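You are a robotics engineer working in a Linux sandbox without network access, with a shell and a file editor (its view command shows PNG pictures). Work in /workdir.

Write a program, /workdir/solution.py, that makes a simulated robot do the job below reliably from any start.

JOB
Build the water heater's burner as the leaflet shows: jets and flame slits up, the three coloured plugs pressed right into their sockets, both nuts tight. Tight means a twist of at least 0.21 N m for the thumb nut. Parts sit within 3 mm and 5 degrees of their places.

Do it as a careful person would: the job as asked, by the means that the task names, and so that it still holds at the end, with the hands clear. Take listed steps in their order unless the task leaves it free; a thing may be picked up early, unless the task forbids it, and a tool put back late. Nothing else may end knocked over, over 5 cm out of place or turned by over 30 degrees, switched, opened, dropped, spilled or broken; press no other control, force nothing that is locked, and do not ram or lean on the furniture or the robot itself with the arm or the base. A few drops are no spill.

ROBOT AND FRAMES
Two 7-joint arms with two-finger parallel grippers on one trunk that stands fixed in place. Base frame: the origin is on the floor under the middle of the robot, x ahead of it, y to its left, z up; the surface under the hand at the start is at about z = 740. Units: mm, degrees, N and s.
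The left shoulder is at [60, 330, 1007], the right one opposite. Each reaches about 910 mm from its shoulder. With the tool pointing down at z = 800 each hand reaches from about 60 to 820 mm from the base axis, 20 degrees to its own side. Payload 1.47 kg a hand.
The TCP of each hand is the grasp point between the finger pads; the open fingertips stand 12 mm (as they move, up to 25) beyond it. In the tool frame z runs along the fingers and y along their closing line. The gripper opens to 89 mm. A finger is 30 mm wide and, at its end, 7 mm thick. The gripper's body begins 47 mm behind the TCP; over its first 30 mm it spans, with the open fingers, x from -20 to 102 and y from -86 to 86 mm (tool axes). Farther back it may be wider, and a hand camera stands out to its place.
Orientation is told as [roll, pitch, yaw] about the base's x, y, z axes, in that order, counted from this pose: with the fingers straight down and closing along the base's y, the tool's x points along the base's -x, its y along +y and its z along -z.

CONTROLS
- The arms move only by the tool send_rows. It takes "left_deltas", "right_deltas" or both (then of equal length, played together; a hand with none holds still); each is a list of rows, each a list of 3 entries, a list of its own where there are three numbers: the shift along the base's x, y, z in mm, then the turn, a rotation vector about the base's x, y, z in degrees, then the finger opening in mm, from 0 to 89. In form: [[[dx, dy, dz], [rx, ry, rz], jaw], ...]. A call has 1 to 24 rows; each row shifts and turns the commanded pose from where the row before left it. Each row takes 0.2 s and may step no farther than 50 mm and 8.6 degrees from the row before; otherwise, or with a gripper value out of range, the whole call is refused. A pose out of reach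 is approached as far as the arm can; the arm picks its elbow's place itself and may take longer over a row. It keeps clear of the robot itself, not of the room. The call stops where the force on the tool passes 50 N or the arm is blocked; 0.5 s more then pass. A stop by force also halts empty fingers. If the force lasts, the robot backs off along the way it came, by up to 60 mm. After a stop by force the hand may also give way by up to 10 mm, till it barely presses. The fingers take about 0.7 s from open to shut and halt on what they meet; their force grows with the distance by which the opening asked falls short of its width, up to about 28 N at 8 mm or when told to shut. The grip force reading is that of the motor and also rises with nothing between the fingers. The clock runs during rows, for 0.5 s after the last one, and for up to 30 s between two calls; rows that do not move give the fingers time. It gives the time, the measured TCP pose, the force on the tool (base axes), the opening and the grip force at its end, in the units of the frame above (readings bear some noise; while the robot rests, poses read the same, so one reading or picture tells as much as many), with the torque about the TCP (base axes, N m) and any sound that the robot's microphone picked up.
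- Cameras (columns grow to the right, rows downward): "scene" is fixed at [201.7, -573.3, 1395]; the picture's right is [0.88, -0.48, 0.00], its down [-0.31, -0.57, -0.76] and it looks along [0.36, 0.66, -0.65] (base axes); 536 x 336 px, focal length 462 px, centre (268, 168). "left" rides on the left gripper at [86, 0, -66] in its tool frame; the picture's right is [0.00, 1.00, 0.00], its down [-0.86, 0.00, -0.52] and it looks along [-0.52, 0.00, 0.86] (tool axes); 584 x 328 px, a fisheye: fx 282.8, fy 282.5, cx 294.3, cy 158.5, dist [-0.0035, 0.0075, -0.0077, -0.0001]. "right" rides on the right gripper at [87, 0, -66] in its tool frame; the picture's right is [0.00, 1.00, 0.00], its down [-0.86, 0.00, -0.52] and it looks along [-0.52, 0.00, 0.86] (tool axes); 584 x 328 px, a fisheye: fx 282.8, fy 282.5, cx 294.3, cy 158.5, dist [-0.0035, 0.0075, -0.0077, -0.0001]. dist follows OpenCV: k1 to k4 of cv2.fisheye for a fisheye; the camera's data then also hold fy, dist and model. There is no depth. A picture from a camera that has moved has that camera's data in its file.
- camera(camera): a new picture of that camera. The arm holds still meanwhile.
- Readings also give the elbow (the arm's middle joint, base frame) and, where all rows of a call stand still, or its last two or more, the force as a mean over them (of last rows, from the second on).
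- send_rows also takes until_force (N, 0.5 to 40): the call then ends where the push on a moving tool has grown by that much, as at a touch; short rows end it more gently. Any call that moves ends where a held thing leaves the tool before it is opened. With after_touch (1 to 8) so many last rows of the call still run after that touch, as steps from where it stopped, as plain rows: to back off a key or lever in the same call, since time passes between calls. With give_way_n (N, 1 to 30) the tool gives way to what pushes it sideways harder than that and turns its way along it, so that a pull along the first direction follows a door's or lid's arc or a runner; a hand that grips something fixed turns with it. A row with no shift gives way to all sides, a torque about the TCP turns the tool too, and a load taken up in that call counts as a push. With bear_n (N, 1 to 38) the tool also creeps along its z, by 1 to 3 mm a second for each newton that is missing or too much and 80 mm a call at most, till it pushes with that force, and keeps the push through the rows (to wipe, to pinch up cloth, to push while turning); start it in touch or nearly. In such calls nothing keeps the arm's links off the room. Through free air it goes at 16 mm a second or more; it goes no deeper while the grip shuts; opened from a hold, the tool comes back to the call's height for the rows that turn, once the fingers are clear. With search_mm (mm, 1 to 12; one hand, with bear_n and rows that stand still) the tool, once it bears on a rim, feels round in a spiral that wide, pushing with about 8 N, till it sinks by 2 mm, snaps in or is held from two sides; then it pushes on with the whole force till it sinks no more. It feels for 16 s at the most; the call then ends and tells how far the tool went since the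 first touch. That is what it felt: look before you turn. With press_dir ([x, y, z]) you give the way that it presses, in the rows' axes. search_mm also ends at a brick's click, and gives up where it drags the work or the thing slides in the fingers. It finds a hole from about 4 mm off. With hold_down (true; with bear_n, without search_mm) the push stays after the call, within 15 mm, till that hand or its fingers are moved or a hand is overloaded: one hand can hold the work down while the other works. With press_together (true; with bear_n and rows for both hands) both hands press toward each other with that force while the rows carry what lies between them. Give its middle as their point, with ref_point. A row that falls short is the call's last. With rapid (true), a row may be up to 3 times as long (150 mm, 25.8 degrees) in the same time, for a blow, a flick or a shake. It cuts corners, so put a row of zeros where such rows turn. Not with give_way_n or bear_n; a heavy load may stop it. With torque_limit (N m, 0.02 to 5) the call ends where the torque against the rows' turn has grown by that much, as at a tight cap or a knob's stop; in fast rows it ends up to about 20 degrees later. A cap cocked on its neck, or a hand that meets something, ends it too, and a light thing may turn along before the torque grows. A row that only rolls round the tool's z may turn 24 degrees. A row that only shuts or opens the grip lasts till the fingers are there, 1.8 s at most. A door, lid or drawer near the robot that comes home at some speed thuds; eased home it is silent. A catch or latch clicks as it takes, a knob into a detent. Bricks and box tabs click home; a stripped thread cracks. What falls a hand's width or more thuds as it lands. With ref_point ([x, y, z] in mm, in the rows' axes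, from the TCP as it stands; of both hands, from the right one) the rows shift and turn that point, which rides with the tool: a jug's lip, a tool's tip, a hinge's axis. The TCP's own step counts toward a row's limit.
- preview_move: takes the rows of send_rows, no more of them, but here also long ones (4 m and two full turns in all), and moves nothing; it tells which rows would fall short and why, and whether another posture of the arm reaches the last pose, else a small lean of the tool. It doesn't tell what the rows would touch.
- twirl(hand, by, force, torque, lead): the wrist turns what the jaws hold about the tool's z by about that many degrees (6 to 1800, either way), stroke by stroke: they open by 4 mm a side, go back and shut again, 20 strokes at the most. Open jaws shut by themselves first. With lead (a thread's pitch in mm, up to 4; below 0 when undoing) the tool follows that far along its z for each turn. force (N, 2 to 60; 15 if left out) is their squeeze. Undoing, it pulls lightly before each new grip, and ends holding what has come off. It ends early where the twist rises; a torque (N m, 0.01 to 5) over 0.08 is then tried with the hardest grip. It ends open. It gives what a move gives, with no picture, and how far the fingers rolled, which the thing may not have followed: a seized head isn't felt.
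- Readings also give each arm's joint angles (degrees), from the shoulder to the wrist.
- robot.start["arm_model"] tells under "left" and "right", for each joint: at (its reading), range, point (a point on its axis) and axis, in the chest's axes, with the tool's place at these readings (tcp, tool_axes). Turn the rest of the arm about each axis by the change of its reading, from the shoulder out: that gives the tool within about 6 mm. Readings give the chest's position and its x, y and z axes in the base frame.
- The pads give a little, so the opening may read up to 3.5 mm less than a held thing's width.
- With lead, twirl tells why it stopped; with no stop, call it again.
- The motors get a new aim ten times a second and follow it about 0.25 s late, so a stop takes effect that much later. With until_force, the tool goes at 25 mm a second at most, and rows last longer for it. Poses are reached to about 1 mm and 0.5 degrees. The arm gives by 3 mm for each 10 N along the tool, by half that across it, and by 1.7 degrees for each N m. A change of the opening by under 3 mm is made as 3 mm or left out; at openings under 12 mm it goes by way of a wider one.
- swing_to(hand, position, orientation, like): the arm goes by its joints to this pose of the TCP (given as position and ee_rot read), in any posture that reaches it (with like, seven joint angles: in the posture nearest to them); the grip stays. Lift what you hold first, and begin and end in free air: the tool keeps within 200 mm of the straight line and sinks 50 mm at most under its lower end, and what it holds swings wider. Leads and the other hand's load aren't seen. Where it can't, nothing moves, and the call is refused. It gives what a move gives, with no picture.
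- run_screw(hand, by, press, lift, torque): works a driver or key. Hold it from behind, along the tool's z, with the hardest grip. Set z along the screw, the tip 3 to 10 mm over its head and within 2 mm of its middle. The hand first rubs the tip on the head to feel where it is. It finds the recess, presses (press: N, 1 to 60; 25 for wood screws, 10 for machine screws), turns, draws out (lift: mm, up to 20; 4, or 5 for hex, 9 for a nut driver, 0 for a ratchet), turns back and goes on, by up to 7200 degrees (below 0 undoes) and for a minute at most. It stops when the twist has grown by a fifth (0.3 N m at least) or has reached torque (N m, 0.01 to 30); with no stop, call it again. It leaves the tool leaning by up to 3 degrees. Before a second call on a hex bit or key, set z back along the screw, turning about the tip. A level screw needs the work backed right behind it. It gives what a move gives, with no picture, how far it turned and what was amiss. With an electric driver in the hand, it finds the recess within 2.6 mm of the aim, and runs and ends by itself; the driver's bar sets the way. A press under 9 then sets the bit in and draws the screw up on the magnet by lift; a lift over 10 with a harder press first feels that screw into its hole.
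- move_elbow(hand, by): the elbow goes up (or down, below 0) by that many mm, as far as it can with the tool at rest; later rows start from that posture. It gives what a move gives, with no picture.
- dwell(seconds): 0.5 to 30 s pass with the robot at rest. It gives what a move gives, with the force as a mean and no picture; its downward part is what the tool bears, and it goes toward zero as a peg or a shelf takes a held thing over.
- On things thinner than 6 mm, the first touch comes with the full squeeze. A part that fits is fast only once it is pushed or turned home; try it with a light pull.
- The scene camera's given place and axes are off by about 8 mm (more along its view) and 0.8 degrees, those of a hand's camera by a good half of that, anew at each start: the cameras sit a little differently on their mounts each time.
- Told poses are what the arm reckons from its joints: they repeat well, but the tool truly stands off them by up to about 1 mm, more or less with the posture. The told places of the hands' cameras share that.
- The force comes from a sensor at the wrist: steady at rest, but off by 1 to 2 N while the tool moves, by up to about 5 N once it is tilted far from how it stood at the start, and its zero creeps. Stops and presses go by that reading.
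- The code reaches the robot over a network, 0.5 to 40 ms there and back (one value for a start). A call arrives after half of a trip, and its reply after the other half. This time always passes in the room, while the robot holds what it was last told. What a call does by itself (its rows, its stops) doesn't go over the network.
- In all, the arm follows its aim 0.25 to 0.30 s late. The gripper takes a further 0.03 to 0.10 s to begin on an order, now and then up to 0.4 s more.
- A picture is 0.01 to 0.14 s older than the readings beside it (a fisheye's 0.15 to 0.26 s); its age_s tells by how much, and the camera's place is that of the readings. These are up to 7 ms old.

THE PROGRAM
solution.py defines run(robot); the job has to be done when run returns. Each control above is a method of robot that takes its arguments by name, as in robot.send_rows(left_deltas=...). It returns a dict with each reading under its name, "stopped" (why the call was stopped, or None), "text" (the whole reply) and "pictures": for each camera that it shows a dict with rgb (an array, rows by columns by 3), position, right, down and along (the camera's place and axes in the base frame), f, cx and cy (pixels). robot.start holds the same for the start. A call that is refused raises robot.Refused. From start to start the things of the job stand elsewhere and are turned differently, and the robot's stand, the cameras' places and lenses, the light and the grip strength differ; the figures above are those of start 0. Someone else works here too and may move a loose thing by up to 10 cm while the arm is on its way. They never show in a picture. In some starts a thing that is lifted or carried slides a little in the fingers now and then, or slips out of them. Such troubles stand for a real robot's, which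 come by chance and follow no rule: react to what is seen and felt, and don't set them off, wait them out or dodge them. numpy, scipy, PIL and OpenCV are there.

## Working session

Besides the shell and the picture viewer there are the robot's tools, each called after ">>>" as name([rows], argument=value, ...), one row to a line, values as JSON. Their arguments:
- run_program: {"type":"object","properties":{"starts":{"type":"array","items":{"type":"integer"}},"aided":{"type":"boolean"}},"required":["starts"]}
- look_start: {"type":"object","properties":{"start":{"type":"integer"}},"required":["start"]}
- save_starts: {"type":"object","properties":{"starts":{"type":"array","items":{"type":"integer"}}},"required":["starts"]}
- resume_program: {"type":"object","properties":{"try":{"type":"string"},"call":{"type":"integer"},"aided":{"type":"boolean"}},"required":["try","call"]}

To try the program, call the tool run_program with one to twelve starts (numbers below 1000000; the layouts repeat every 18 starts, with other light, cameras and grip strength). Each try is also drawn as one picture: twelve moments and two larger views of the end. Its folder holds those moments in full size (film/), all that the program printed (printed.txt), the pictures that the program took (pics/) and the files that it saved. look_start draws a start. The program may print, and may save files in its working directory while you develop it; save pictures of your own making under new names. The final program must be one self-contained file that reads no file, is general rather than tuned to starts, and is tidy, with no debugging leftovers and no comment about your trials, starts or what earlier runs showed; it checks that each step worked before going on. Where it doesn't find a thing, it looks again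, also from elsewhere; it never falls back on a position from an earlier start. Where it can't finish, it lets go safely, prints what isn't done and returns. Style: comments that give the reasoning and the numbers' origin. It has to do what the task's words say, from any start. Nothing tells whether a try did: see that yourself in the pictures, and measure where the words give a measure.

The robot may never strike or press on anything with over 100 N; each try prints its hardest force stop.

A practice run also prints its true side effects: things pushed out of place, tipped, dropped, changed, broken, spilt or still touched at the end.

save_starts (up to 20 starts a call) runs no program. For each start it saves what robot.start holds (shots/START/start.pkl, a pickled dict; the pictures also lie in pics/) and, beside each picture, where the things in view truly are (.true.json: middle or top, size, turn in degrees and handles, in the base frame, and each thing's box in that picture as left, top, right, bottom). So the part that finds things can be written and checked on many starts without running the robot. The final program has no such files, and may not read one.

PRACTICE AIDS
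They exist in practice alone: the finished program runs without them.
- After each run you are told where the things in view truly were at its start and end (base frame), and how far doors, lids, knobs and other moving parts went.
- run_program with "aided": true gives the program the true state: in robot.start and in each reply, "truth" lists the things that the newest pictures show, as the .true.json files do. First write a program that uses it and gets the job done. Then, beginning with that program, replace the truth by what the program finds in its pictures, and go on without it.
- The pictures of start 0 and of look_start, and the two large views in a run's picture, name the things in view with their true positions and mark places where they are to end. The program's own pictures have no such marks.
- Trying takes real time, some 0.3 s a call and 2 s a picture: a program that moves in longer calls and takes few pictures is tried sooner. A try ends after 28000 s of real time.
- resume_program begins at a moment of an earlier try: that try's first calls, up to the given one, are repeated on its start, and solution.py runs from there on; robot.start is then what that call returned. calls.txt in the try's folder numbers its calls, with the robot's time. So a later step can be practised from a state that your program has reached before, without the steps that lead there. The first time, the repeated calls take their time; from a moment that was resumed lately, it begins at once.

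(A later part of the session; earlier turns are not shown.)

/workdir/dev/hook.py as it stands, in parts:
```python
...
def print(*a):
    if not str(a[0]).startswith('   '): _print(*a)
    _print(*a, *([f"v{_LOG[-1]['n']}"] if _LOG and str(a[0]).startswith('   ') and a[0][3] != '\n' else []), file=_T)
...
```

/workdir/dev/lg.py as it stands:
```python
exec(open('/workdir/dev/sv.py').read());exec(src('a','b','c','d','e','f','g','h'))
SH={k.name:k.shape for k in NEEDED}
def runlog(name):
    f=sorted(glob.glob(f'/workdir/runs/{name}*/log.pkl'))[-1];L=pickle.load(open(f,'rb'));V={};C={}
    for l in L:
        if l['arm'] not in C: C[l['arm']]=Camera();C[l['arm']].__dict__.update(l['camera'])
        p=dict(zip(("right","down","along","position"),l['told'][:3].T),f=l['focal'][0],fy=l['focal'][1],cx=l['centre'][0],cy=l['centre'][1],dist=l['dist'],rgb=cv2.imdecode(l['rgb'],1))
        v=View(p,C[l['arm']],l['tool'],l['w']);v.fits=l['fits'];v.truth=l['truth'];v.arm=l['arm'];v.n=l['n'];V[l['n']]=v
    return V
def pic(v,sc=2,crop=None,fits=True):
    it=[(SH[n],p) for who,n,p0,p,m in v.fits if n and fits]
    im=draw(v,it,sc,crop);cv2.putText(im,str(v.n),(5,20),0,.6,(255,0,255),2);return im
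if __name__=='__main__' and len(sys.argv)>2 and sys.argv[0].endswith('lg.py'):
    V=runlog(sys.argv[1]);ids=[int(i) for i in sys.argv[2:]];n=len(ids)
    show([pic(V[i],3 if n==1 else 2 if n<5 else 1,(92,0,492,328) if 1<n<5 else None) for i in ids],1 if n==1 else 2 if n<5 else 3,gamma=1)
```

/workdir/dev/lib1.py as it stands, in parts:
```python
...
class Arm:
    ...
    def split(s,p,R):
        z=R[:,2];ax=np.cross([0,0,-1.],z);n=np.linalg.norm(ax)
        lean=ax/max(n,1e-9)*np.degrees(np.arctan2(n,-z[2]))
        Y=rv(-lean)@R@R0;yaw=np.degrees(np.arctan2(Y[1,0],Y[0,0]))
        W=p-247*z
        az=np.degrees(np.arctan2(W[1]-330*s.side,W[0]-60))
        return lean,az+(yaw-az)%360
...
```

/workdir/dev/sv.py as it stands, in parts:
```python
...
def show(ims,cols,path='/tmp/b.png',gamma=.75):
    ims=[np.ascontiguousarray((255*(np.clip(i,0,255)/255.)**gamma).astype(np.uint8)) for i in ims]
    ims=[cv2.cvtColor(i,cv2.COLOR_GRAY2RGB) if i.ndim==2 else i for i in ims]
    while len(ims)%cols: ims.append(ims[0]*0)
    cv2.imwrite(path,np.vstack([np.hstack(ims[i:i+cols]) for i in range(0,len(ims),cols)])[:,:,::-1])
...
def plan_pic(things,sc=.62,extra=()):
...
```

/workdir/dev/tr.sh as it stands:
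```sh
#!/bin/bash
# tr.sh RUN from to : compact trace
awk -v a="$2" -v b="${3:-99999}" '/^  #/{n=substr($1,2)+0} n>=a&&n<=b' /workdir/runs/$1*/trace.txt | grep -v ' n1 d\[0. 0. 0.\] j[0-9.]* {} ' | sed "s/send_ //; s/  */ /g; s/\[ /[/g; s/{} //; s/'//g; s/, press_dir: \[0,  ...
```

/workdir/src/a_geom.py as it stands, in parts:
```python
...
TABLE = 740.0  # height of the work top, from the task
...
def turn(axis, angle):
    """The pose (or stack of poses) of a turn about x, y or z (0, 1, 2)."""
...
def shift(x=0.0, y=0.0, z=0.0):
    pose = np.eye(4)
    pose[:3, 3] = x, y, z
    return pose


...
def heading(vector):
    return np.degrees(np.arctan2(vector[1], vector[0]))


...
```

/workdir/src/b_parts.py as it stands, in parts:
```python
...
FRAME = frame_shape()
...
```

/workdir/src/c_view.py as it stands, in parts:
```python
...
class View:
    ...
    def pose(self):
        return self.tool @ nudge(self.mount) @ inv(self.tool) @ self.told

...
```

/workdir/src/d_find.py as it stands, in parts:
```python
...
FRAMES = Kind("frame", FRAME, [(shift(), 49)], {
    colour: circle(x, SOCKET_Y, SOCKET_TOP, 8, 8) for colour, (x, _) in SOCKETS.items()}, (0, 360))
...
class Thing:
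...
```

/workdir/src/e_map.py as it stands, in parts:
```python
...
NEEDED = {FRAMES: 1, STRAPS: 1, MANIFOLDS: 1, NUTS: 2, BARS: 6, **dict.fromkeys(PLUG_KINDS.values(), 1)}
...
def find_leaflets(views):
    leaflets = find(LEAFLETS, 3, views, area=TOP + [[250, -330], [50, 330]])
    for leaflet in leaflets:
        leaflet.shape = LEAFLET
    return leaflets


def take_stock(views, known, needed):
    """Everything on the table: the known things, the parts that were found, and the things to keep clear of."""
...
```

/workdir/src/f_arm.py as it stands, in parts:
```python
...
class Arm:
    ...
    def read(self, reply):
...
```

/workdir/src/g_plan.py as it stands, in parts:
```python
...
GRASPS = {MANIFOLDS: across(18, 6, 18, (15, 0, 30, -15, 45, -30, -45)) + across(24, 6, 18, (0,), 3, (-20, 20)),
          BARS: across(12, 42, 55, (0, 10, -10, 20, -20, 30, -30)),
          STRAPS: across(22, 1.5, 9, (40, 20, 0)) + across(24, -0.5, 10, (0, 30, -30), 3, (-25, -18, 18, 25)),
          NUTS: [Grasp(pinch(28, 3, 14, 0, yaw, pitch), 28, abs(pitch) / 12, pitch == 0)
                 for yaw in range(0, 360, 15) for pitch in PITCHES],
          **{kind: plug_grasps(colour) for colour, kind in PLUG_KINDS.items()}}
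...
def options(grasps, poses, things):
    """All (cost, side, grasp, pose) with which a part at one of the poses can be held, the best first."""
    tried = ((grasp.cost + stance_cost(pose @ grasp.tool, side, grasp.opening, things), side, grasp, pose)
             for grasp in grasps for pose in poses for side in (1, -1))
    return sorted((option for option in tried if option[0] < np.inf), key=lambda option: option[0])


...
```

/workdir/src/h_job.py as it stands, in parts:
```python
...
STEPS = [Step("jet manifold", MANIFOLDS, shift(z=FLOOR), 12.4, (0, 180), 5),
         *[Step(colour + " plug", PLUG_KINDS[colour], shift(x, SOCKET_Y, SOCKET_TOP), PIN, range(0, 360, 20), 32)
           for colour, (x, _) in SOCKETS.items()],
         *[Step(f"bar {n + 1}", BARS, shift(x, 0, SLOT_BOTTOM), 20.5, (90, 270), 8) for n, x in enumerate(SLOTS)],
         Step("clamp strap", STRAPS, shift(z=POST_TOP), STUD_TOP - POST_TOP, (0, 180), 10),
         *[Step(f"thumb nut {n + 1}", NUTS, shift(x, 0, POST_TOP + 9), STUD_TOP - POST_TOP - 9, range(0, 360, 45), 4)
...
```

```bash
cd /workdir; cat > dev/sm.sh <<'E'
#!/bin/bash
# sm.sh RUN [width] [skip regex]: summary lines of the trace
for d in /workdir/runs/$1*; do echo "== $d"; grep -v '^  #\|^  fit\|^  tru\|^    \|^ *$' $d/trace.txt | grep -v "${3:-^XXX}" | sed "s/  */ /g; s/\[ /[/g; s/ \]/]/g; s/-0\. /0 /g; s/-0\.\]/0]/g; s/\. / /g; s/\.\]/]/g" | awk '/^ /{printf " |%s",$0;next}{printf "\n%s",$0}' | cut -c1-${2:-900}; echo; done
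E
dev/sm.sh 022_start0 900 held; dev/sm.sh 022_start1 600 held | tail -22
```

```text
== /workdir/runs/022_start0

jet manifold | pick [-0.1 0.2 0.6] [0 0 0.4] 0.47 v90 | touch -0.4 v104 | height -0.4 v104 | confirm [-0.2 0.3 -0.2] [1.3 -1.2 -0.1] 0.71 v113
white plug | pick [0 -0.4 -4.3] [-11.3 6.4 -0.7] 0.55 v117 | inspect [3.7 0 0.3] [0 0.2 0] 0.65 v130 | touch 6.0 v141 | height -0.4 v141 | confirm [-0.3 0.1 0.3] [-0.4 0.8 0] 0.43 v172
blue plug | pick [1.6 -0.1 0] [0 0 0.7] 0.25 v176 | inspect [0.4 0.1 -0.1] [0 0.4 0] 0.75 v189 | touch 5.4 v200 | height -0.8 v200 | confirm [1.2 -0.7 -0.5] [1.2 1.5 0] 0.62 v228
red plug | pick [2.2 0.2 -0.1] [0 0 -0.7] 0.17 v233 | pick [-1.8 4.3 0] [0 0 -0.3] 0.43 v252 | inspect [1.1 -0.1 0.7] [0 0.8 0] 0.65 v265 | touch 5.1 v275 | height -0.6 v275 | confirm [0.6 0.8 0.1] [0.1 0.3 0.1] 0.53 v296
bar 1 | pick [-0.7 1.2 -0.4] [0 0 0] 0.44 v301 | touch -2.9 v315 | height -3.3 v315 | confirm [-0.3 1.4 1.1] [1.4 0.2 -0.1] 0.68 v329
bar 2 | pick [-0.5 -1.6 0.5] [0 0 0.3] 0.63 v332 | touch 0.1 v346 | height 0.1 v346 | confirm [0.7 1 1] [1 -0.7 0.1] 0.7 v354
bar 3 | pick [0.1 0.2 -0.4] [0 0 -0.3] 0.27 v357 | touch -1.4 v371 | height -1.9 v371 | confirm [0.2 1.1 1.7] [0.6 -0.2 0] 0.72 v383
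bar 4 | pick [0.9 0.5 0.2] [0 0 -0.3] 0.25 v387 | touch -1.5 v401 | height -1.7 v401 | confirm [-0.1 -0.5 -0.4] [-0.2 0 0.5] 0.65 v412
bar 5 | pick [0.8 -0.2 0.1] [0 0 -0.1] 0.31 v416 | touch 0.2 v430 | height 0.1 v430 | confirm [-0.4 1.2 0.3] [1.4 -0.1 -0.2] 0.69 v443
bar 6 | pick [-0.1 -0.1 -0.2] [0 0 0.1] 0.18 v447 | touch 0.8 v461 | height 0.5 v461 | confirm [0 -1.6 0.2] [-1.3 -0.1 -0.1] 0.68 v473
clamp strap | pick [0.7 -2 -0.8] [0 0 0.1] 0.31 v477 | pick [2.9 1.3 0.4] [0 0 0.1] 0.26 v497 | touch -0.7 v511 | height -1.2 v511 | confirm [-0.7 0.8 0.2] [-0.2 -0.2 0.2] 0.69 v522
thumb nut 1 | pick [0.9 0.1 -0.1] [0 0 0.6] 0.45 v525 | touch 6.9 v539 | height 1.8 v539 | confirm [0.4 -0.2 0] [-0.1 -0.1 0.1] 0.77 v554
thumb nut 2 | pick [1.1 -0.1 0] [0 0 -0.2] 0.43 v557 | touch 7.3 v571 | height 1.6 v571 | confirm [-0.1 0.3 0] [-0.3 0.2 -0.1] 0.73 v584
real s 755

== /workdir/runs/022_start1

jet manifold | pick [-1 -0.3 -0.8] [0 0 0.2] 0.42 v87 | touch -0.8 v101 | height -0.8 v101 | confirm [-0.4 -0.6 -0.1] [-0.3 1.4 0.1] 0.69 v109
white plug | pick [0 -0.3 -0.1] [0 0 1.3] 0.2 v112 | pick [-1.8 -2.1 0] [0 0 -1.3] 0.36 v130 | inspect [1.3 0 1.1] [0 0.2 0] 0.66 v143 | touch 7.3 v153 | height -0.5 v153 | confirm [-0.3 0.3 0.2] [-0.6 0.1 0] 0.65 v179
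blue plug | pick [0.1 1 0] [0 0 1] 0.22 v183 | inspect [1 0.1 0.3] [0 0 0] 0.78 v196 | touch 12.4 v207 | touch 13.4 v207 | touch 13.8 v207 | touch 13.8 v207 | touch 4.9 v207 | height -0.4 v207 | confirm [0.4 -1.2 -0.6] [0.2 0.1 0] 0.56 v250
red plug | pick [0.5 1.6 -0.1] [0 0 -0.7] 0.22 v255 | inspect [0.4 -0.1 -0.7] [0 0.5 0] 0.71 v268 | touch 5.2 v279 | height -1.8 v279 | confirm [-0.7 0.3 0.1] [0.5 0.7 0] 0.61 v307
bar 1 | pick [-2.6 0 -8.3] [0 0 0.1] 0.15 v311 | touch 1.1 v325 | height -8.4 v325 | confirm [0.6 0.2 0.8] [0.5 -0.4 0.2] 0.67 v343
bar 2 | pick [0.2 0.4 0.5] [0 0 0.1] 0.14 v346
bar 2: the bar is not where it was | survey [array([569 , -56.7, 740])] [569.1 -57.7 740] 0.5572360281376832 v402 | stock [('frame', [569.0, -58.0, 740.0]), ('strap', [841.0, -51.0, 752.0]), ('nut', [657.0, 288.0, 740.0]), ('nut', [713.0, 58.0, 740.0]), ('bar', [633.0, -293.0, 748.0]), ('bar', [633.0, -225.0, 748.0]), ('bar', [633.0, -259.0, 748.0]), ('bar', [543.0, 180.0, 748.0]), ('bar', [540.0, 213.0, 748.0])] v402 | pick [-0.6 -1.3 -0.2] [0 0 -0.1] 0.56 v408 | touch 0.7 v422 | height 0.7 v422 | confirm [0.5 0.1 -1.7] [0.1 0 0.4] 0.67 v440
bar 3 | pick [0.5 0.2 0.1] [0 0 -0.2] 0.19 v445 | touch 0.4 v459 | height 0.4 v459 | confirm [0.8 0.7 -0.4] [0.6 -0.9 0.1] 0.65 v476
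bar 4 | pick [-0.8 0 -0.4] [0 0 0.2] 0.37 v480 | touch 2.4 v494 | height 2.4 v494 | confirm [0 0.7 0.6] [0.8 0 -0.3] 0.76 v509
bar 5 | pick [-3.3 0 0.2] [0 0 -0.2] 0.14 v512
bar 5: the bar is not where it was | survey [array([568.6, -57.8, 740])] [569 -57 740] 0.5146036084728706 v568 | stock [('frame', [569.0, -57.0, 740.0]), ('strap', [841.0, -51.0, 752.0]), ('nut', [657.0, 288.0, 740.0]), ('nut', [713.0, 58.0, 740.0]), ('bar', [633.0, -259.0, 748.0]), ('bar', [633.0, -292.0, 748.0])] v568 | pick [-2.1 0 -7.5] [0 0 0.2] 0.15 v572
bar 5: the bar is not where it was | survey [array([569., -57., 740])] [569 -57.5 740] 0.5231028376340908 v628 | stock [('frame', [569.0, -57.0, 740.0]), ('strap', [841.0, -51.0, 752.0]), ('nut', [657.0, 288.0, 740.0]), ('nut', [713.0, 58.0, 740.0]), ('bar', [633.0, -292.0, 748.0]), ('bar', [633.0, -259.0, 748.0])] v628 | pick [-0.3 0.2 0] [0 0 -0.1] 0.25 v632 | touch 0.2 v646 | height 0.2 v646 | confirm [-0.2 0 1.2] [0.1 -0.3 0] 0.79 v657
bar 6 | pick [-3.3 0 0.1] [0 0 0] 0.14 v660
bar 6: the bar is not where it was | survey [array([568.7, -57.9, 740])] [569.1 -57.7 740] 0.5075464347260115 v716 | stock [('frame', [569.0, -58.0, 740.0]), ('strap', [841.0, -51.0, 752.0]), ('nut', [657.0, 288.0, 740.0]), ('nut', [713.0, 57.0, 740.0]), ('bar', [633.0, -293.0, 748.0])] v716 | pick [-5.2 0 -7.8] [0 0 -0.2] 0.15 v720
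bar 6: the bar is not where it was | survey [array([569.1, -57.7, 740])] [569 -57.1 740] 0.4669133531736793 v776 | stock [('frame', [569.0, -57.0, 740.0]), ('strap', [841.0, -51.0, 752.0]), ('nut', [657.0, 288.0, 740.0]), ('nut', [713.0, 58.0, 740.0]), ('bar', [633.0, -293.0, 748.0])] v776
bar 6: there is no way to take the part | survey [array([569 , -57.1, 740])] [569.1 -57.5 740] 0.5221783740270822 v832 | stock [('frame', [569.0, -58.0, 740.0]), ('strap', [841.0, -51.0, 752.0]), ('nut', [657.0, 288.0, 740.0]), ('nut', [713.0, 58.0, 740.0]), ('bar', [632.0, -293.0, 748.0])] v832
Traceback (most recent call last): | File "solution.py", line 1447, in run | File "solution.py", line 1382, in run | File "solution.py", line 1374, in complete
<run_path>.Mishap: gave up
real s 857
```

```bash
cd /workdir && export OPENBLAS_NUM_THREADS=1; python3 dev/lg.py 022_start1 311 346 512 720
```

```text
(no output)
```

View /tmp/b.png

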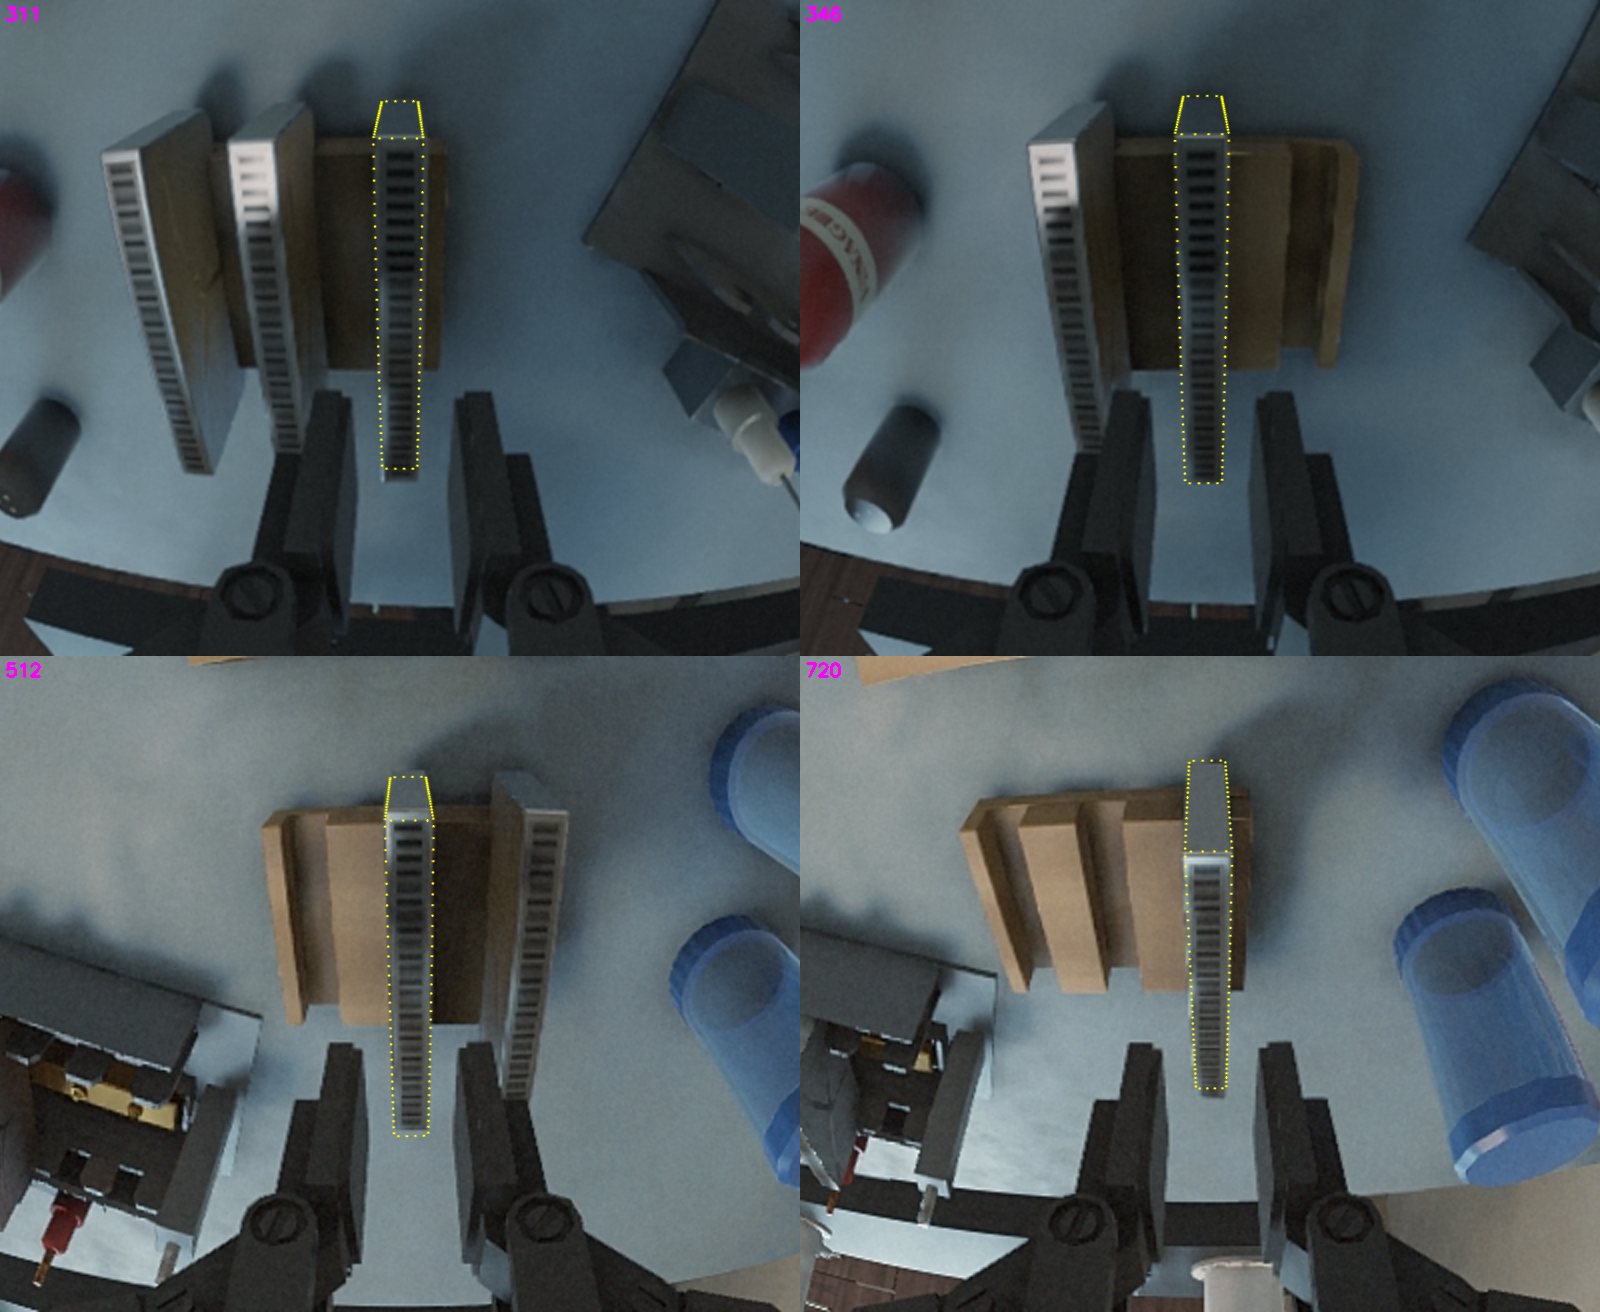

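```bash
cd /workdir && dev/sm.sh 022_start2 700 held | cut -c1-420; dev/tr.sh 022_start2 84 104 250; dev/tr.sh 022_start2 575 620 250
```

```text
== /workdir/runs/022_start2

jet manifold | pick [-0.4 1.1 -0.1] [0 0 0.1] 0.34 v87 | survey [array([486.7, -115.2, 740]), array([486.8, -115.7, 740])] [486.8 -115.7 740] 0.4732592937575785 v150 | stock [('frame', [487.0, -116.0, 740.0]), ('strap', [791.0, -41.0, 752.0]), ('manifold', [669.0, -29.0, 740.0]), ('nut', [619.0, 117.0, 740.0]), ('nut', [607.0, 53.0, 740.0]), ('bar', [507.0, 90.0, 748.0]), ('bar', [490.0, -246.0, 748.0]), ('bar', [510
white plug | pick [1.3 1.5 0.1] [0 0 -2.4] 0.44 v181 | pick [-2.3 -3.9 0.2] [0 0 0.2] 0.39 v201 | inspect [0.6 0 -0.8] [0 0.2 0] 0.62 v214 | touch 5.4 v225 | height 0.0 v225 | confirm [0.1 -0.2 0.3] [0.2 0 0] 0.35 v254
blue plug | pick [1 0 -0.1] [0 0 1.2] 0.27 v259 | inspect [-0.7 0.1 -1.4] [0 0.1 0] 0.68 v272 | touch 5.3 v282 | height 0.4 v282 | confirm [0.6 -0.2 0.1] [1 -0.5 0] 0.47 v308
red plug | pick [1.2 0.9 0] [0 0 0.2] 0.35 v312 | inspect [-0.8 0.1 -2] [0 2.8 0] 0.7 v325 | touch 13.1 v335 | touch 8.1 v335 | height 3.4 v335 | confirm [-0.3 -0.8 -0.4] [-0.1 1.1 -0.1] 0.58 v384
bar 1 | pick [-3.6 -0.1 -7.9] [0 0 -0.4] 0.23 v389 | touch 0.6 v403 | height -6.2 v403 | confirm [-0.6 -1 1.5] [-0.3 0.4 0.3] 0.66 v417
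bar 2 | pick [0.3 0.1 -0.2] [0 0 0.4] 0.59 v426 | touch 0.7 v443 | height 0.7 v443 | confirm [-0.3 -1.4 1.6] [-0.4 0.1 0.3] 0.65 v457
bar 3 | pick [-3.4 0.5 -8.2] [0 0 -0.1] 0.32 v461 | touch 3.6 v475 | height -4.1 v475 | confirm [-1.1 -0.7 2] [-0.4 0.7 0.3] 0.7 v491
bar 4 | pick [-5.1 -0.5 -8.1] [0 0 -1] 0.27 v496 | touch -1.2 v510 | height -5.2 v510 | confirm [-0.5 0 2.7] [1 0.7 0] 0.68 v525
bar 5 | pick [-3.9 -1.7 -8.1] [0 0 -0.6] 0.29 v529 | touch 3.9 v543 | height -6.7 v543 | confirm [-0.8 -0.9 1.6] [0 0.7 0] 0.65 v557
bar 6 | pick [-0.2 0 -0.3] [0 0 -0.4] 0.22 v560 | touch 0.0 v574 | height 0.2 v574 | confirm [-1.2 -1.1 -1.1] [-0.4 0.8 0.2] 0.62 v584
clamp strap | pick [1.2 2.8 -1.5] [0 0 0.1] 0.45 v589
clamp strap: the arm cannot be drawn back
m) | File "solution.py", line 1263, in put_aside | File "solution.py", line 1248, in lay_down | File "solution.py", line 1111, in travel
<run_path>.Mishap: the arm cannot reach its work
real s 651

 #84 r n6 d[-50.8 -73.8 28.5] j89.0 -> p[280.4 -519.7 1100.2] F[0.3 -0.1 -0.1] T[0.03, 0.05, -0.01] w88.9 
 fit begin frame v[76, 79, 82, 43, 46, 49] match 0.53 moved [-0.4 -0. 0. ] rot [0. 0. -0.1] at [486.5 -115.1 740. ]
 fit begin frame v[76, 79, 82, 43, 46, 49] match 0.53 moved [0. 0. 0.] rot [0. 0. -0.] at [486.5 -115.1 740. ]
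 
jet manifold
 #85 r n22 d[385.4 475.4 -278.9] j41.0 -> p[665.6 -43.2 820.8] F[0.2 -0.4 -0.6] T[0.07, 0.03, 0.0] w41.6 q[15 50 15 68 -13 63 -46]
 pick [-0.4 1.1 -0.1] [0. 0. 0.1] 0.34 v87
 #88 r n1 d[-0.3 0.1 -20.2] j41.0 -> p[665.7 -43.8 801.2] F[0.3 -0.1 -0.4] T[0.03, 0.05, -0.01] w41.6 
 #89 r n10 d[-0.3 0.7 -29.9] j41.0 {until_force: 5} -> p[665. -42.5 770.7] F[0.1 0.1 0. ] T[0.0, 0.02, -0.02] w41.6 
 #90 r n3 d[0. 0. 0.] j0.0 -> p[665.2 -42.9 771. ] F[0.1 0.3 0. ] T[0.14, -0.05, -0.01] w17.8 
 tru jet manifold in tool [15.1 -0.3 18. ] size [190.0, 18.0, 26.0]
 held [0.4 -1. -0.5] 0.39 v92
 #93 r n4 d[0.1 -0.2 50.3] j0.0 -> p[666. -42.4 822.4] F[0.7 -0.2 -0.3] T[0.04, 0.11, -0.02] w0.0 the held thing left the tool; the commanded pose is now the measured one
jet manifold: the part did not come up (stopped in row 4 (right hand): the held thing left the tool; the commanded pose is now the measured one)
 #94 r n3 d[0. 0. 0.] j0.0 -> p[665.8 -42.6 822.7] F[0.3 -0.1 -0.3] T[0.02, 0.05, -0.02] w0.0 
 #95 r n19 d[-385.8 -477.4 277.3] j0.0 -> p[279.8 -519.7 1099.9] F[0.7 -0.1 -0.4] T[0.03, 0.12, -0.02] w0.0 q[-24 -37 -11 126 -6 89 7]
 #96 l n11 d[31.5 -69.6 -49.7] j89.0 -> p[311.5 450.4 1049.4] F[0. 0.2 -0.1] T[-0.02, -0.02, -0.03] w88.9 
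 #99 l n5 d[-1.1 -170.5 -0.3] j89.0 -> p[310.5 279.3 1048.9] F[0.1 0.2 -0.1] T[-0.01, -0.01, -0.02] w88.9 
 #102 l n5 d[-0.3 -169.5 0.2] j89.0 -> p[310.1 110.6 1048.8] F[0.2 0.2 0. ] T[-0.02, 0.01, -0.03] w88.9 
 #575 r n1 d[0.6 0.1 -4.5] j0.0 -> p[411.2 -124.3 862.9] F[-0.6 0. -1.3] T[0.0, -0.09, 0.02] w11.9 
 #576 r n3 d[-0.3 -0. -0.4] j0.0 -> p[411. -124.4 862.6] F[-0.3 0.3 -1.1] T[-0.04, -0.04, 0.02] w11.9 
 #577 r n18 d[0. 0. -26.6] j0.0 {until_force: 7} -> p[410.8 -124.1 839. ] F[-0.6 0.3 0.3] T[-0.02, -0.07, 0.02] w11.9 the force on the tool changed by as much as was asked; the commanded pose n q[122 -38 -89 136 -49 56 149]
 touch 0.0 v574
 #578 r n4 d[-0.1 0.1 -2.3] j0.0 -> p[411.3 -124.6 839.2] F[-0.4 0.2 3.7] T[-0.13, -0.11, 0.02] w11.9 
 height 0.2 v574
 #579 r n4 d[-0.1 0.1 1.8] j0.0 -> p[411.5 -124.6 839.2] F[-0.7 -0.3 2.5] T[-0.09, -0.05, 0.0] w11.9 
 #580 r n4 d[-0.1 -0. 1.4] j0.0 -> p[410.8 -125. 840.1] F[-0.2 0. -1. ] T[0.05, -0.07, -0.01] w11.9 
 #581 r n3 d[0. 0. 0.] j19.9 -> p[410.8 -124.9 840.2] F[-0.2 -0.4 -0.2] T[0.06, -0.01, 0.01] w19.9 
 #582 r n4 d[0.1 0. 50. ] j19.9 -> p[410.7 -124.7 890.1] F[-0.4 -0.1 -0.1] T[0.03, -0.06, 0.01] w19.9 
 fit check_frame frame v[584] match 0.49 moved [-0.4 -0.3 -1.1] rot [0. -0.1 0.2] at [484.8 -116. 738.9]
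 fit confirm bar v[584] match 0.62 moved [-1.2 -1.1 -1.1] rot [-0.9 -0.3 0.2] at [409.2 -126.3 769.6]
 confirm [-1.2 -1.1 -1.1] [-0.4 0.8 0.2] 0.62 v584
 
clamp strap
 #585 r n12 d[351. 81.9 -70.3] j42.0 -> p[761.8 -41.7 819.7] F[-0.2 -0.4 -0.1] T[0.05, -0.02, 0.03] w42.0 
 #586 r n20 d[-481.8 -478.3 280.3] j42.0 -> p[279.2 -521.6 1100.4] F[-0.2 -0.4 -0.2] T[0.06, -0.02, 0.0] w42.0 q[54 -72 -39 120 -43 118 55]
 #587 r n20 d[482.6 478.9 -280.7] j42.0 -> p[761.5 -41.5 820.8] F[-0.3 0.4 -0.3] T[-0.04, -0.03, -0.01] w42.0 q[175 -65 -128 67 -70 51 142]
 pick [1.2 2.8 -1.5] [0. 0. 0.1] 0.45 v589
 #590 r n1 d[9.5 3.1 -18. ] j42.0 -> p[771. -39.3 801.3] F[-1. -0.1 -0.6] T[0.02, -0.14, 0.01] w42.0 
 #591 r n10 d[13.2 0.6 -26.9] j42.0 {until_force: 5} -> p[784.3 -38.7 774.9] F[-0.8 -0.3 -0.1] T[0.04, -0.09, 0.02] w42.0 
 #592 r n3 d[0. 0. 0.] j0.0 -> p[784.4 -38.9 774.4] F[-0.7 0.4 0.5] T[-0.01, -0.15, 0.0] w23.4 
 tru clamp strap in tool [0.7 -0.4 19.4] size [250.0, 22.0, 9.0]
 held [0. 0.2 -1.9] 0.67 v594
 #595 r n4 d[-21.3 -1.1 45.3] j0.0 -> p[762.8 -39.4 819.4] F[-0.9 0. -1.5] T[0.01, -0.11, 0.0] w23.4 
 tru clamp strap in tool [1.2 -0.2 20.3] size [250.0, 22.0, 9.0]
 held [0. 0.3 -1.5] 0.85 v597
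 #598 r n24 d[-272.1 126.4 30.7] j0.0 -> p[491.6 87. 850.6] F[-0.7 0.1 -1.6] T[-0.01, -0.09, 0.01] w23.4 q[171 -68 -96 93 -74 82 29]
 #599 r n7 d[-71.6 33. -33.9] j0.0 -> p[420.2 119.1 816.5] F[-0.4 0. -1.6] T[-0.01, -0.06, 0.01] w23.4 
 #600 r n21 d[-140.2 -639.1 283.5] j0.0 -> p[422.4 118.1 869. ] F[-0.6 -0.6 -1.5] T[0.08, -0.07, 0.01] w23.4 q[175 -68 -92 93 -68 85 -1]
 right hand out of reach, approached as far as the arm can: row 2 (row 2: joint 1 at its end (1 is at the shoulder); short by 10.0 mm and 0.0 degrees)
clamp strap: the arm cannot be drawn back
 #601 r n3 d[0. 0. 0.] j0.0 -> p[421.9 118.6 869.2] F[-0.3 0.3 -1.7] T[-0.04, -0.03, 0.01] w23.4 
 #602 r n11 d[0.2 -0. 50. ] j0.0 {until_force: 15} -> p[423.7 117.3 902.1] F[-0.7 -0.2 -1.8] T[0.03, -0.09, 0.01] w23.4 
 right hand out of reach, approached as far as the arm can: row 8 (row 8: joint 1 at its end (1 is at the shoulder); short by 5.0 mm and 0.0 degrees)
 #603 r n14 d[56.3 92.7 -85.4] j0.0 -> p[424.5 118.2 900.8] F[-0.7 0.1 -1.7] T[-0.01, -0.09, 0.01] w23.4 
 right hand out of reach, approached as far as the arm can: row 1 (row 1: joint 1 at its end (1 is at the shoulder); short by 8.0 mm and 6.0 degrees)
 #604 r n19 d[-144.5 -638.2 199.2] j0.0 -> p[279.3 -520.6 1100.9] F[-0.5 0.1 -1.5] T[-0.01, -0.07, 0.01] w23.4 q[60 -77 -37 120 -46 124 61]
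 #605 r n24 d[150.5 548. -188.2] j0.0 -> p[431.7 26.8 913.2] F[-0.5 -0.1 -1.8] T[0.0, -0.09, 0.02] w23.4 q[159 -75 -77 105 -71 97 -37]
 #606 r n9 d[48.3 183.2 -96.5] j0.0 -> p[452.6 110.1 884.3] F[-0.5 0. -1.8] T[-0.01, -0.07, 0.01] w23.4 
 right hand out of reach, approached as far as the arm can: row 4 (row 4: joint 1 at its end (1 is at the shoulder); short by 9.0 mm and 3.0 degrees)
m)
 ~~~~~~~~~~~~~~^^^^^
 File "solution.py", line 1263, in put_aside
 return self.lay_down(arm, tool)
 ~~~~~~~~~~~~~^^^^^^^^^^^
 File "solution.py", line 1248, in lay_down
 self.travel(arm, above(tool))
 ~~~~~~~~~~~^^^^^^^^^^^^^^^^^^
 File "solution.py", line 1111, in travel
 raise Mishap("the arm cannot reach its work")
<run_path>.Mishap: the arm cannot reach its work

real s 651
```

```bash
cd /workdir && cat > dev/slides.py <<'E'
import sys,glob,re,numpy as np
np.set_printoptions(precision=1,suppress=True)
for d in sorted(sum([glob.glob(f'/workdir/runs/{a}*') for a in sys.argv[1:]],[])):
    groups=[];n=0
    for l in open(d+'/trace.txt'):
        if l.startswith('  #'): n=int(l.split()[0][1:])
        if l.startswith('   pick'): groups.append([])
        m=re.match(r'  tru (.*) in tool \[(.*?)\]',l)
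        if m and groups: groups[-1].append((n,m[1],np.array(m[2].split(),float)))
        if 'left the tool' in l and l.startswith('  #'): print(d[14:],'SLIP',groups[-1][0][1] if groups[-1] else '',l[:90].strip())
    for g in groups:
        g=[x for x in g if x[1]==g[0][1]]
        if g and np.abs(np.array([x[2] for x in g])-g[0][2]).max()>1.9: print(d[14:],g[0][1],' '.join(f"#{x[0]}{x[2]}" for x in g))
E
python3 dev/slides.py 022; dev/tr.sh 022_start2 312 384 200 | grep -v "^ fit"
```

```text
022_start1 burner bar #484[ 1.2 -0.9 38.1] #487[ 1.1 -0.8 38.6] #490[ 0.2 -1.3 42.4] #493[ 0.2 -1.5 43.5]
022_start2 SLIP jet manifold #93 r send_ n4 d[ 0.1 -0.2 50.3] j0.0 {} -> p[666.  -42.4 822.4] F[ 0.7 -0.2 -0.3] T[0.0
022_start2 burner bar #465[ 3.5  0.  32.2] #468[ 3.9 -0.3 32.1] #471[ 3.7 -0.8 35. ] #474[ 2.6 -0.4 35.3]
 #313 r n1 d[1.4 0.9 -20.2] j23.0 -> p[726.3 -163.4 798.7] F[0.1 -0.2 0.1] T[0.05, 0.03, 0.02] w22.8 
 #314 r n10 d[-0.2 -0.7 -29.8] j23.0 {until_force: 5} -> p[725.7 -165. 768. ] F[0.1 -0.2 -0.1] T[0.02, 0.02, 0.02] w22.8 
 #315 r n3 d[0. 0. 0.] j0.0 -> p[725.7 -165. 768.1] F[0.3 -0.3 0.2] T[0.04, 0.04, 0.01] w14.7 
 tru flame probe in tool [-12.4 -0.2 16.5] size [15.0, 15.0, 60.0]
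 held [-0.3 0.3 -0.5] 0.49 v317
 #318 r n4 d[0.4 0.9 50.8] j0.0 -> p[726.5 -164.7 819. ] F[-0.6 -0.1 -0.6] T[-0.04, -0.07, 0.08] w14.7 
 tru flame probe in tool [-12.9 0.1 17.6] size [15.0, 15.0, 60.0]
 held [-0.7 0.3 -0. ] 0.56 v320
 #321 r n18 d[-246.5 64.4 240.8] j0.0 -> p[479.4 -99. 1060.3] F[0.4 0.4 -0.3] T[-0.03, 0.06, 0.01] w14.7 q[64 0 -35 101 0 78 28]
 #322 l n14 d[199.8 -428.1 23.4] j89.0 -> p[480.4 90.8 1124. ] F[-0.2 0.3 -0.3] T[-0.03, -0.01, -0.01] w88.9 
 #323 l n3 d[0. -90. 0.] j89.0 -> p[481.1 2.1 1124.1] F[0.1 0.4 0.2] T[0.01, 0.02, -0.05] w88.9 
 #326 l n3 d[0. 90. 0.] j89.0 -> p[480.3 91.2 1124.7] F[0.1 -0.3 0. ] T[0.06, 0.02, -0.04] w88.9 
 inspect [-0.8 0.1 -2. ] [-0. 2.8 -0. ] 0.7 v325
 tru flame probe in tool [-12.5 0.3 17.6] size [15.0, 15.0, 60.0]
 held [0.6 -0. 0.5] 0.51 v328
 #329 l n14 d[-200.3 428.8 -24.7] j89.0 -> p[280.3 519.9 1098.7] F[-0.1 -0.2 -0.2] T[0.04, -0.02, -0.03] w88.9 
 #330 r n22 d[-49.3 77.7 -155.7] j0.0 -> p[431.4 -22.7 904.5] F[0.2 -0.1 -0.6] T[-0.02, 0.02, 0.0] w14.7 q[72 27 -21 98 -24 83 -46]
 tru flame probe in tool [-13.2 0.4 17.1] size [15.0, 15.0, 60.0]
 held [0.4 0.1 1. ] 0.35 v332
 #333 r n5 d[-1.9 1.4 -71.5] j0.0 -> p[429.7 -21.4 832.7] F[0.2 0.1 -0.1] T[0.01, 0.03, 0.0] w14.7 
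 tru flame probe in tool [-13.3 -0.2 18. ] size [15.0, 15.0, 60.0]
 held [0.2 0.2 1.2] 0.33 v335
 #336 r n1 d[-0.1 -0. -4.8] j0.0 -> p[429.8 -21.1 828.4] F[0.3 -0.2 -0.1] T[0.03, 0.04, 0.0] w14.7 
 #337 r n14 d[0. 0. -20.5] j0.0 {until_force: 7} -> p[430.2 -20.8 824. ] F[2.2 0.8 0.5] T[0.0, -0.06, 0.06] w14.7 the force on the tool changed by as much as was asked; the commanded pose n
 touch 13.1 v335
 #338 r n1 d[0. 0. 3.] j0.0 -> p[428.9 -21.3 827.2] F[0.4 0. -0.3] T[-0.01, 0.05, -0.02] w14.7 
 #339 r n3 d[1.4 0.3 1.2] j0.0 -> p[430.5 -20.7 828.4] F[-0.1 0.1 -0.3] T[-0.02, 0.0, 0.02] w14.7 
 #340 r n14 d[0. 0. -20.5] j0.0 {until_force: 7} -> p[430.7 -20.8 819. ] F[1.2 0. -3. ] T[0.11, 0.03, 0.02] w14.7 the force on the tool changed by as much as was asked; the commanded pose n
 touch 8.1 v335
 #341 r n4 d[0.7 -1.5 -4.8] j0.0 -> p[430.7 -20.8 817.5] F[-2.2 0.8 4.1] T[-0.04, 0.08, -0.03] w14.7 
 #342 r n4 d[-0.2 -0.6 -2.6] j0.0 -> p[430.9 -20.7 816.4] F[-2.8 0.3 6.8] T[-0.11, 0.1, -0.07] w14.7 
 #343 r n4 d[-0.4 -0.5 -1.9] j0.0 -> p[430.9 -20.9 816. ] F[-2.2 1.6 9. ] T[-0.15, 0.05, -0.05] w14.7 
 #344 r n4 d[-0.3 0. -1.2] j0.0 -> p[431. -20.8 815.6] F[-2.4 0.4 11. ] T[-0.21, 0.05, -0.06] w14.7 
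 #345 r n4 d[-0.4 -0.1 -0.8] j0.0 -> p[430.9 -20.8 815.5] F[-1.1 0.7 11.2] T[-0.18, 0.0, -0.01] w14.7 
 #346 r n4 d[-0.2 -0. -0.7] j0.0 -> p[430.9 -20.6 814.9] F[-1.4 0.5 13. ] T[-0.21, 0.0, -0.02] w14.7 
 #347 r n4 d[-0. -0.6 -2.4] j0.0 -> p[431. -21.2 812.6] F[-1.3 1.1 12.7] T[-0.23, -0.01, -0.04] w14.7 
 #348 r n4 d[-0. -0.5 -2.5] j0.0 -> p[431. -21.1 812.4] F[-3.1 0.7 17.6] T[-0.34, -0.02, -0.06] w14.7 
 #349 r n4 d[-0.5 -0.1 -1.1] j0.0 -> p[430.9 -21.1 812.3] F[-1.7 0.8 19.1] T[-0.29, -0.05, -0.04] w14.7 
 #350 r n4 d[-0.3 -0. -0.7] j0.0 -> p[430.9 -20.9 812.1] F[-2.3 0.8 21.2] T[-0.37, -0.06, -0.05] w14.7 
 #351 r n4 d[-0.2 -0.5 -2.3] j0.0 -> p[430.9 -20.5 811.7] F[-1.9 0.5 24.9] T[-0.42, -0.1, -0.03] w14.7 
 #352 r n4 d[-0.2 -0.3 -1.3] j0.0 -> p[430.9 -20.4 811.5] F[-3. 1. 27.1] T[-0.45, -0.1, -0.04] w14.7 
 #353 r n4 d[-0.5 0.1 -0.7] j0.0 -> p[430.8 -20.4 811.4] F[-1.1 1.8 26.3] T[-0.43, -0.14, -0.01] w14.7 
 #354 r n4 d[-0.2 0.2 -0.9] j0.0 -> p[430.7 -20.1 811.2] F[-1.4 0.4 28.7] T[-0.47, -0.13, -0.03] w14.7 
 #355 r n4 d[-0. -0.7 -2.5] j0.0 -> p[430.7 -20.4 811.1] F[-3.7 -0.1 33.7] T[-0.5, -0.16, 0.0] w14.7 
 #356 r n4 d[-0.6 -0.3 -1.1] j0.0 -> p[430.7 -20.3 811.1] F[-2. 0.5 35.2] T[-0.54, -0.14, -0.03] w14.7 
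 #357 r n4 d[-0.3 -0.1 -0.7] j0.0 -> p[430.7 -20.3 811. ] F[-3. -0.1 37.4] T[-0.56, -0.17, -0.01] w14.7 
 #358 r n4 d[-0.6 -0. -0.1] j0.0 -> p[430.7 -20.3 811. ] F[-3. -0.1 37.5] T[-0.54, -0.17, -0.01] w14.7 
 #359 r n4 d[-0.6 0. -0.1] j0.0 -> p[430.6 -20.3 811. ] F[-0.8 0.8 36.7] T[-0.51, -0.18, 0.01] w14.7 
 #360 r n4 d[-1.2 3.3 10.2] j0.0 -> p[430.5 -20.4 811.1] F[7.9 1.4 14.5] T[-0.13, -0.21, 0.16] w14.7 
 #361 r n4 d[1. 1.4 3.9] j0.0 -> p[430. -20.3 811.2] F[6.7 0.3 6.8] T[0.03, -0.21, 0.17] w14.7 
 #362 r n4 d[1. 0.5 1.7] j0.0 -> p[429.1 -20.5 811.2] F[4.8 -0.1 3.9] T[0.05, -0.11, 0.11] w14.7 
 #363 r n4 d[0.8 0.2 0.9] j0.0 -> p[429.1 -20.5 811.3] F[3.5 -0.8 2.6] T[0.09, -0.07, 0.1] w14.7 
 #364 r n4 d[0.6 -0.1 0.5] j0.0 -> p[429.2 -20.5 811.3] F[3.5 -0.7 2.6] T[0.08, -0.05, 0.09] w14.7 
 #365 r n4 d[0.6 -0. 0.5] j0.0 -> p[429.2 -20.5 811.3] F[2.8 0.3 2.4] T[0.07, -0.06, 0.08] w14.7 
 #366 r n4 d[0.4 0.2 0.6] j0.0 -> p[429.2 -20.5 811.3] F[2.9 0.2 2.4] T[0.09, -0.04, 0.06] w14.7 
 #367 r n4 d[0.5 0.2 0.6] j0.0 -> p[429.3 -20.4 811.3] F[1.4 -2.3 1.3] T[0.07, -0.04, 0.07] w14.7 
 #368 r n3 d[0. 0. 0.] j22.7 -> p[429. -19.6 811.2] F[0.1 0.2 -0.2] T[-0.03, 0.02, 0.0] w22.8 
 #369 r n1 d[0.6 -1.3 4.7] j22.7 -> p[429.8 -21.7 816.3] F[0.2 0.1 0.1] T[0.01, 0.04, 0.0] w22.8 
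 #370 r n3 d[0. 0. 0.] j0.0 -> p[429.7 -21.7 816.3] F[-0.3 -0.2 0.1] T[0.02, 0.04, 0.01] w14.7 
 #371 r n4 d[0.3 -1.2 -3.9] j0.0 -> p[429.6 -21.5 815.7] F[-2.4 -0.6 7.9] T[-0.14, 0.08, -0.06] w14.7 
 heard: snap
 #372 r n4 d[-0.3 -0.6 -1.7] j0.0 -> p[429.9 -21.3 814.5] F[-2.9 -1.1 9.6] T[-0.15, 0.06, -0.05] w14.7 
 #373 r n4 d[-0.4 -0.6 -1.3] j0.0 -> p[429.9 -21.4 814.5] F[-1.7 -0.7 10.9] T[-0.16, 0.04, -0.04] w14.7 
 #374 r n4 d[-0.2 -0.4 -0.9] j0.0 -> p[430. -21.6 814.2] F[-3.1 -0.3 12.8] T[-0.2, 0.03, -0.04] w14.7 
 #375 r n4 d[-0.6 -0.1 -0.3] j0.0 -> p[429.9 -21.7 814.2] F[-0.7 -0.4 12.2] T[-0.23, -0.01, -0.02] w14.7 
 height 3.4 v335
 #376 r n4 d[-0.5 1. 3.3] j0.0 -> p[429.9 -21.8 814.2] F[1.7 0. 5.8] T[-0.09, -0.05, 0.04] w14.7 
 #377 r n4 d[0.1 0.5 1.5] j0.0 -> p[429.8 -21.8 814.3] F[2.7 0.8 3.3] T[-0.09, -0.05, 0.03] w14.7 
 #378 r n4 d[0.4 0.4 0.9] j0.0 -> p[429.7 -22.1 814.4] F[3. 1.2 1.2] T[0.01, -0.11, 0.1] w14.7 
 #379 r n4 d[0.5 0.3 0.3] j0.0 -> p[429.8 -22. 814.3] F[3.2 -0.7 0.3] T[0.0, -0.07, 0.04] w14.7 
 #380 r n4 d[0.6 -0.2 -0.1] j0.0 -> p[429.8 -22. 814.4] F[2.8 0.4 0.4] T[0.04, -0.05, 0.06] w14.7 
 #381 r n3 d[0. 0. 0.] j22.7 -> p[429.1 -22.4 814.3] F[0.1 0. -0.1] T[0.0, 0.03, 0.01] w22.4 
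 #382 r n4 d[-0.1 -0. 50. ] j22.7 -> p[429. -22.3 863.9] F[-0.1 -0.1 -0.7] T[-0.04, -0.01, 0.03] w22.4 
 confirm [-0.3 -0.8 -0.4] [-0.1 1.1 -0.1] 0.58 v384
 
bar 1
```

```bash
cd /workdir && cat > dev/t_re.py <<'E'
exec(open('/workdir/dev/lg.py').read())
run,last=sys.argv[1],int(sys.argv[2])
V=runlog(run);views=[V[k] for k in sorted(V) if k<=last][-18:]
known=find_leaflets(views)
f=[p for k in sorted(V) if k<=last for who,n,p0,p,m in V[k].fits if n=='frame'][-1]
frame=Thing(FRAME,shift(*f[:2,3],TABLE)@turn(2,heading(f[:,0])),FRAMES)
nb=int(sys.argv[3])
built=[Thing(s.kind.shape,frame.pose@s.places[0],s.kind) for s in STEPS[:nb]]
needed={kind:count-sum(t.kind is kind for t in [frame,*built]) for kind,count in NEEDED.items()}
things=take_stock(views,[*known,frame,*built],{k:n for k,n in needed.items() if n})
print([(t.kind.name if t.kind else None,t.pose[:3,3].round().tolist()) for t in things])
show([plan_pic(things,1.0)],1,gamma=1)
step=STEPS[nb]
for t in things:
    if t.kind is step.kind and t not in built:
        oth=[o for o in things if o is not t]
        print('picks',[(round(c,1),s) for c,s,g,p in options(GRASPS[t.kind],[t.pose],oth)][:8])
        print('places',[(round(c,1),s) for c,s,g,p in options(GRASPS[t.kind],[frame.pose@p for p in step.places],oth)][:8])
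E
python3 dev/t_re.py 022_start1 776 9; cp /tmp/b.png /tmp/a.png; dev/sm.sh 022_start3 300 held | tail -8;
```

```text
[('leaflet', [895.0, -51.0, 740.0]), ('leaflet', [704.0, 476.0, 740.0]), ('leaflet', [899.0, -654.0, 740.0]), ('frame', [569.0, -57.0, 740.0]), ('manifold', [569.0, -57.0, 743.0]), ('white', [507.0, 6.0, 792.0]), ('blue', [494.0, -31.0, 792.0]), ('red', [481.0, -69.0, 792.0]), ('bar', [594.0, 14.0, 772.0]), ('bar', [584.0, -15.0, 772.0]), ('bar', [574.0, -43.0, 772.0]), ('bar', [564.0, -71.0, 772.0]), ('bar', [554.0, -100.0, 772.0]), ('housing', [603.0, -400.0, 740.0]), ('housing', [693.0, -401.0, 740.0]), ('housing', [783.0, -401.0, 740.0]), ('strap', [841.0, -51.0, 752.0]), ('nut', [657.0, 288.0, 740.0]), ('nut', [713.0, 58.0, 740.0]), ('bar', [633.0, -293.0, 748.0]), ('block', [748.0, -251.0, 740.0]), (None, [841.0, -51.0, 740.0]), (None, [633.0, -293.0, 740.0]), (None, [0.0, 0.0, 0.0])]
picks []
places [(np.float64(4.7), -1), (np.float64(4.7), -1), (np.float64(4.7), -1), (np.float64(4.7), -1), (np.float64(4.7), 1), (np.float64(4.7), 1), (np.float64(5.2), -1), (np.float64(5.2), -1)]
bar 6 | pick [4.9 -0.9 -8] [0 0 0.2] 0.14 v548
bar 6: the bar is not where it was | survey [array([499.8, 42.2, 740])] [500 42.2 740] 0.5172093162497102 v604 | stock [('frame', [500.0, 42.0, 740.0]), ('strap', [787.0, 57.0, 752.0]), ('nut', [721.0, 206.0, 740.0]), ('nut', [796.0, 305.0, 740.0]), ('bar', [536.0, 296.0, 748.0])] v604
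bar 6: there is no way to take the part | survey [array([500 , 42.2, 740])] [499.8 42.1 740] 0.5442705699250935 v660 | stock [('frame', [500.0, 42.0, 740.0]), ('strap', [787.0, 57.0, 752.0]), ('nut', [721.0, 206.0, 740.0]), ('nut', [796.0, 306.0, 740.0]), ('bar', [536.0, 297.0, 748.0])] v660
bar 6: there is no way to take the part | survey [array([499.8, 42.1, 740])] [499.7 42.1 740] 0.5282768063517862 v716 | stock [('frame', [500.0, 42.0, 740.0]), ('strap', [786.0, 57.0, 752.0]), ('nut', [721.0, 206.0, 740.0]), ('nut', [796.0, 305.0, 740.0]), ('bar', [536.0, 296.0, 748.0])] v716
Traceback (most recent call last): | File "solution.py", line 1447, in run | File "solution.py", line 1382, in run | File "solution.py", line 1374, in complete
<run_path>.Mishap: gave up
real s 741
```

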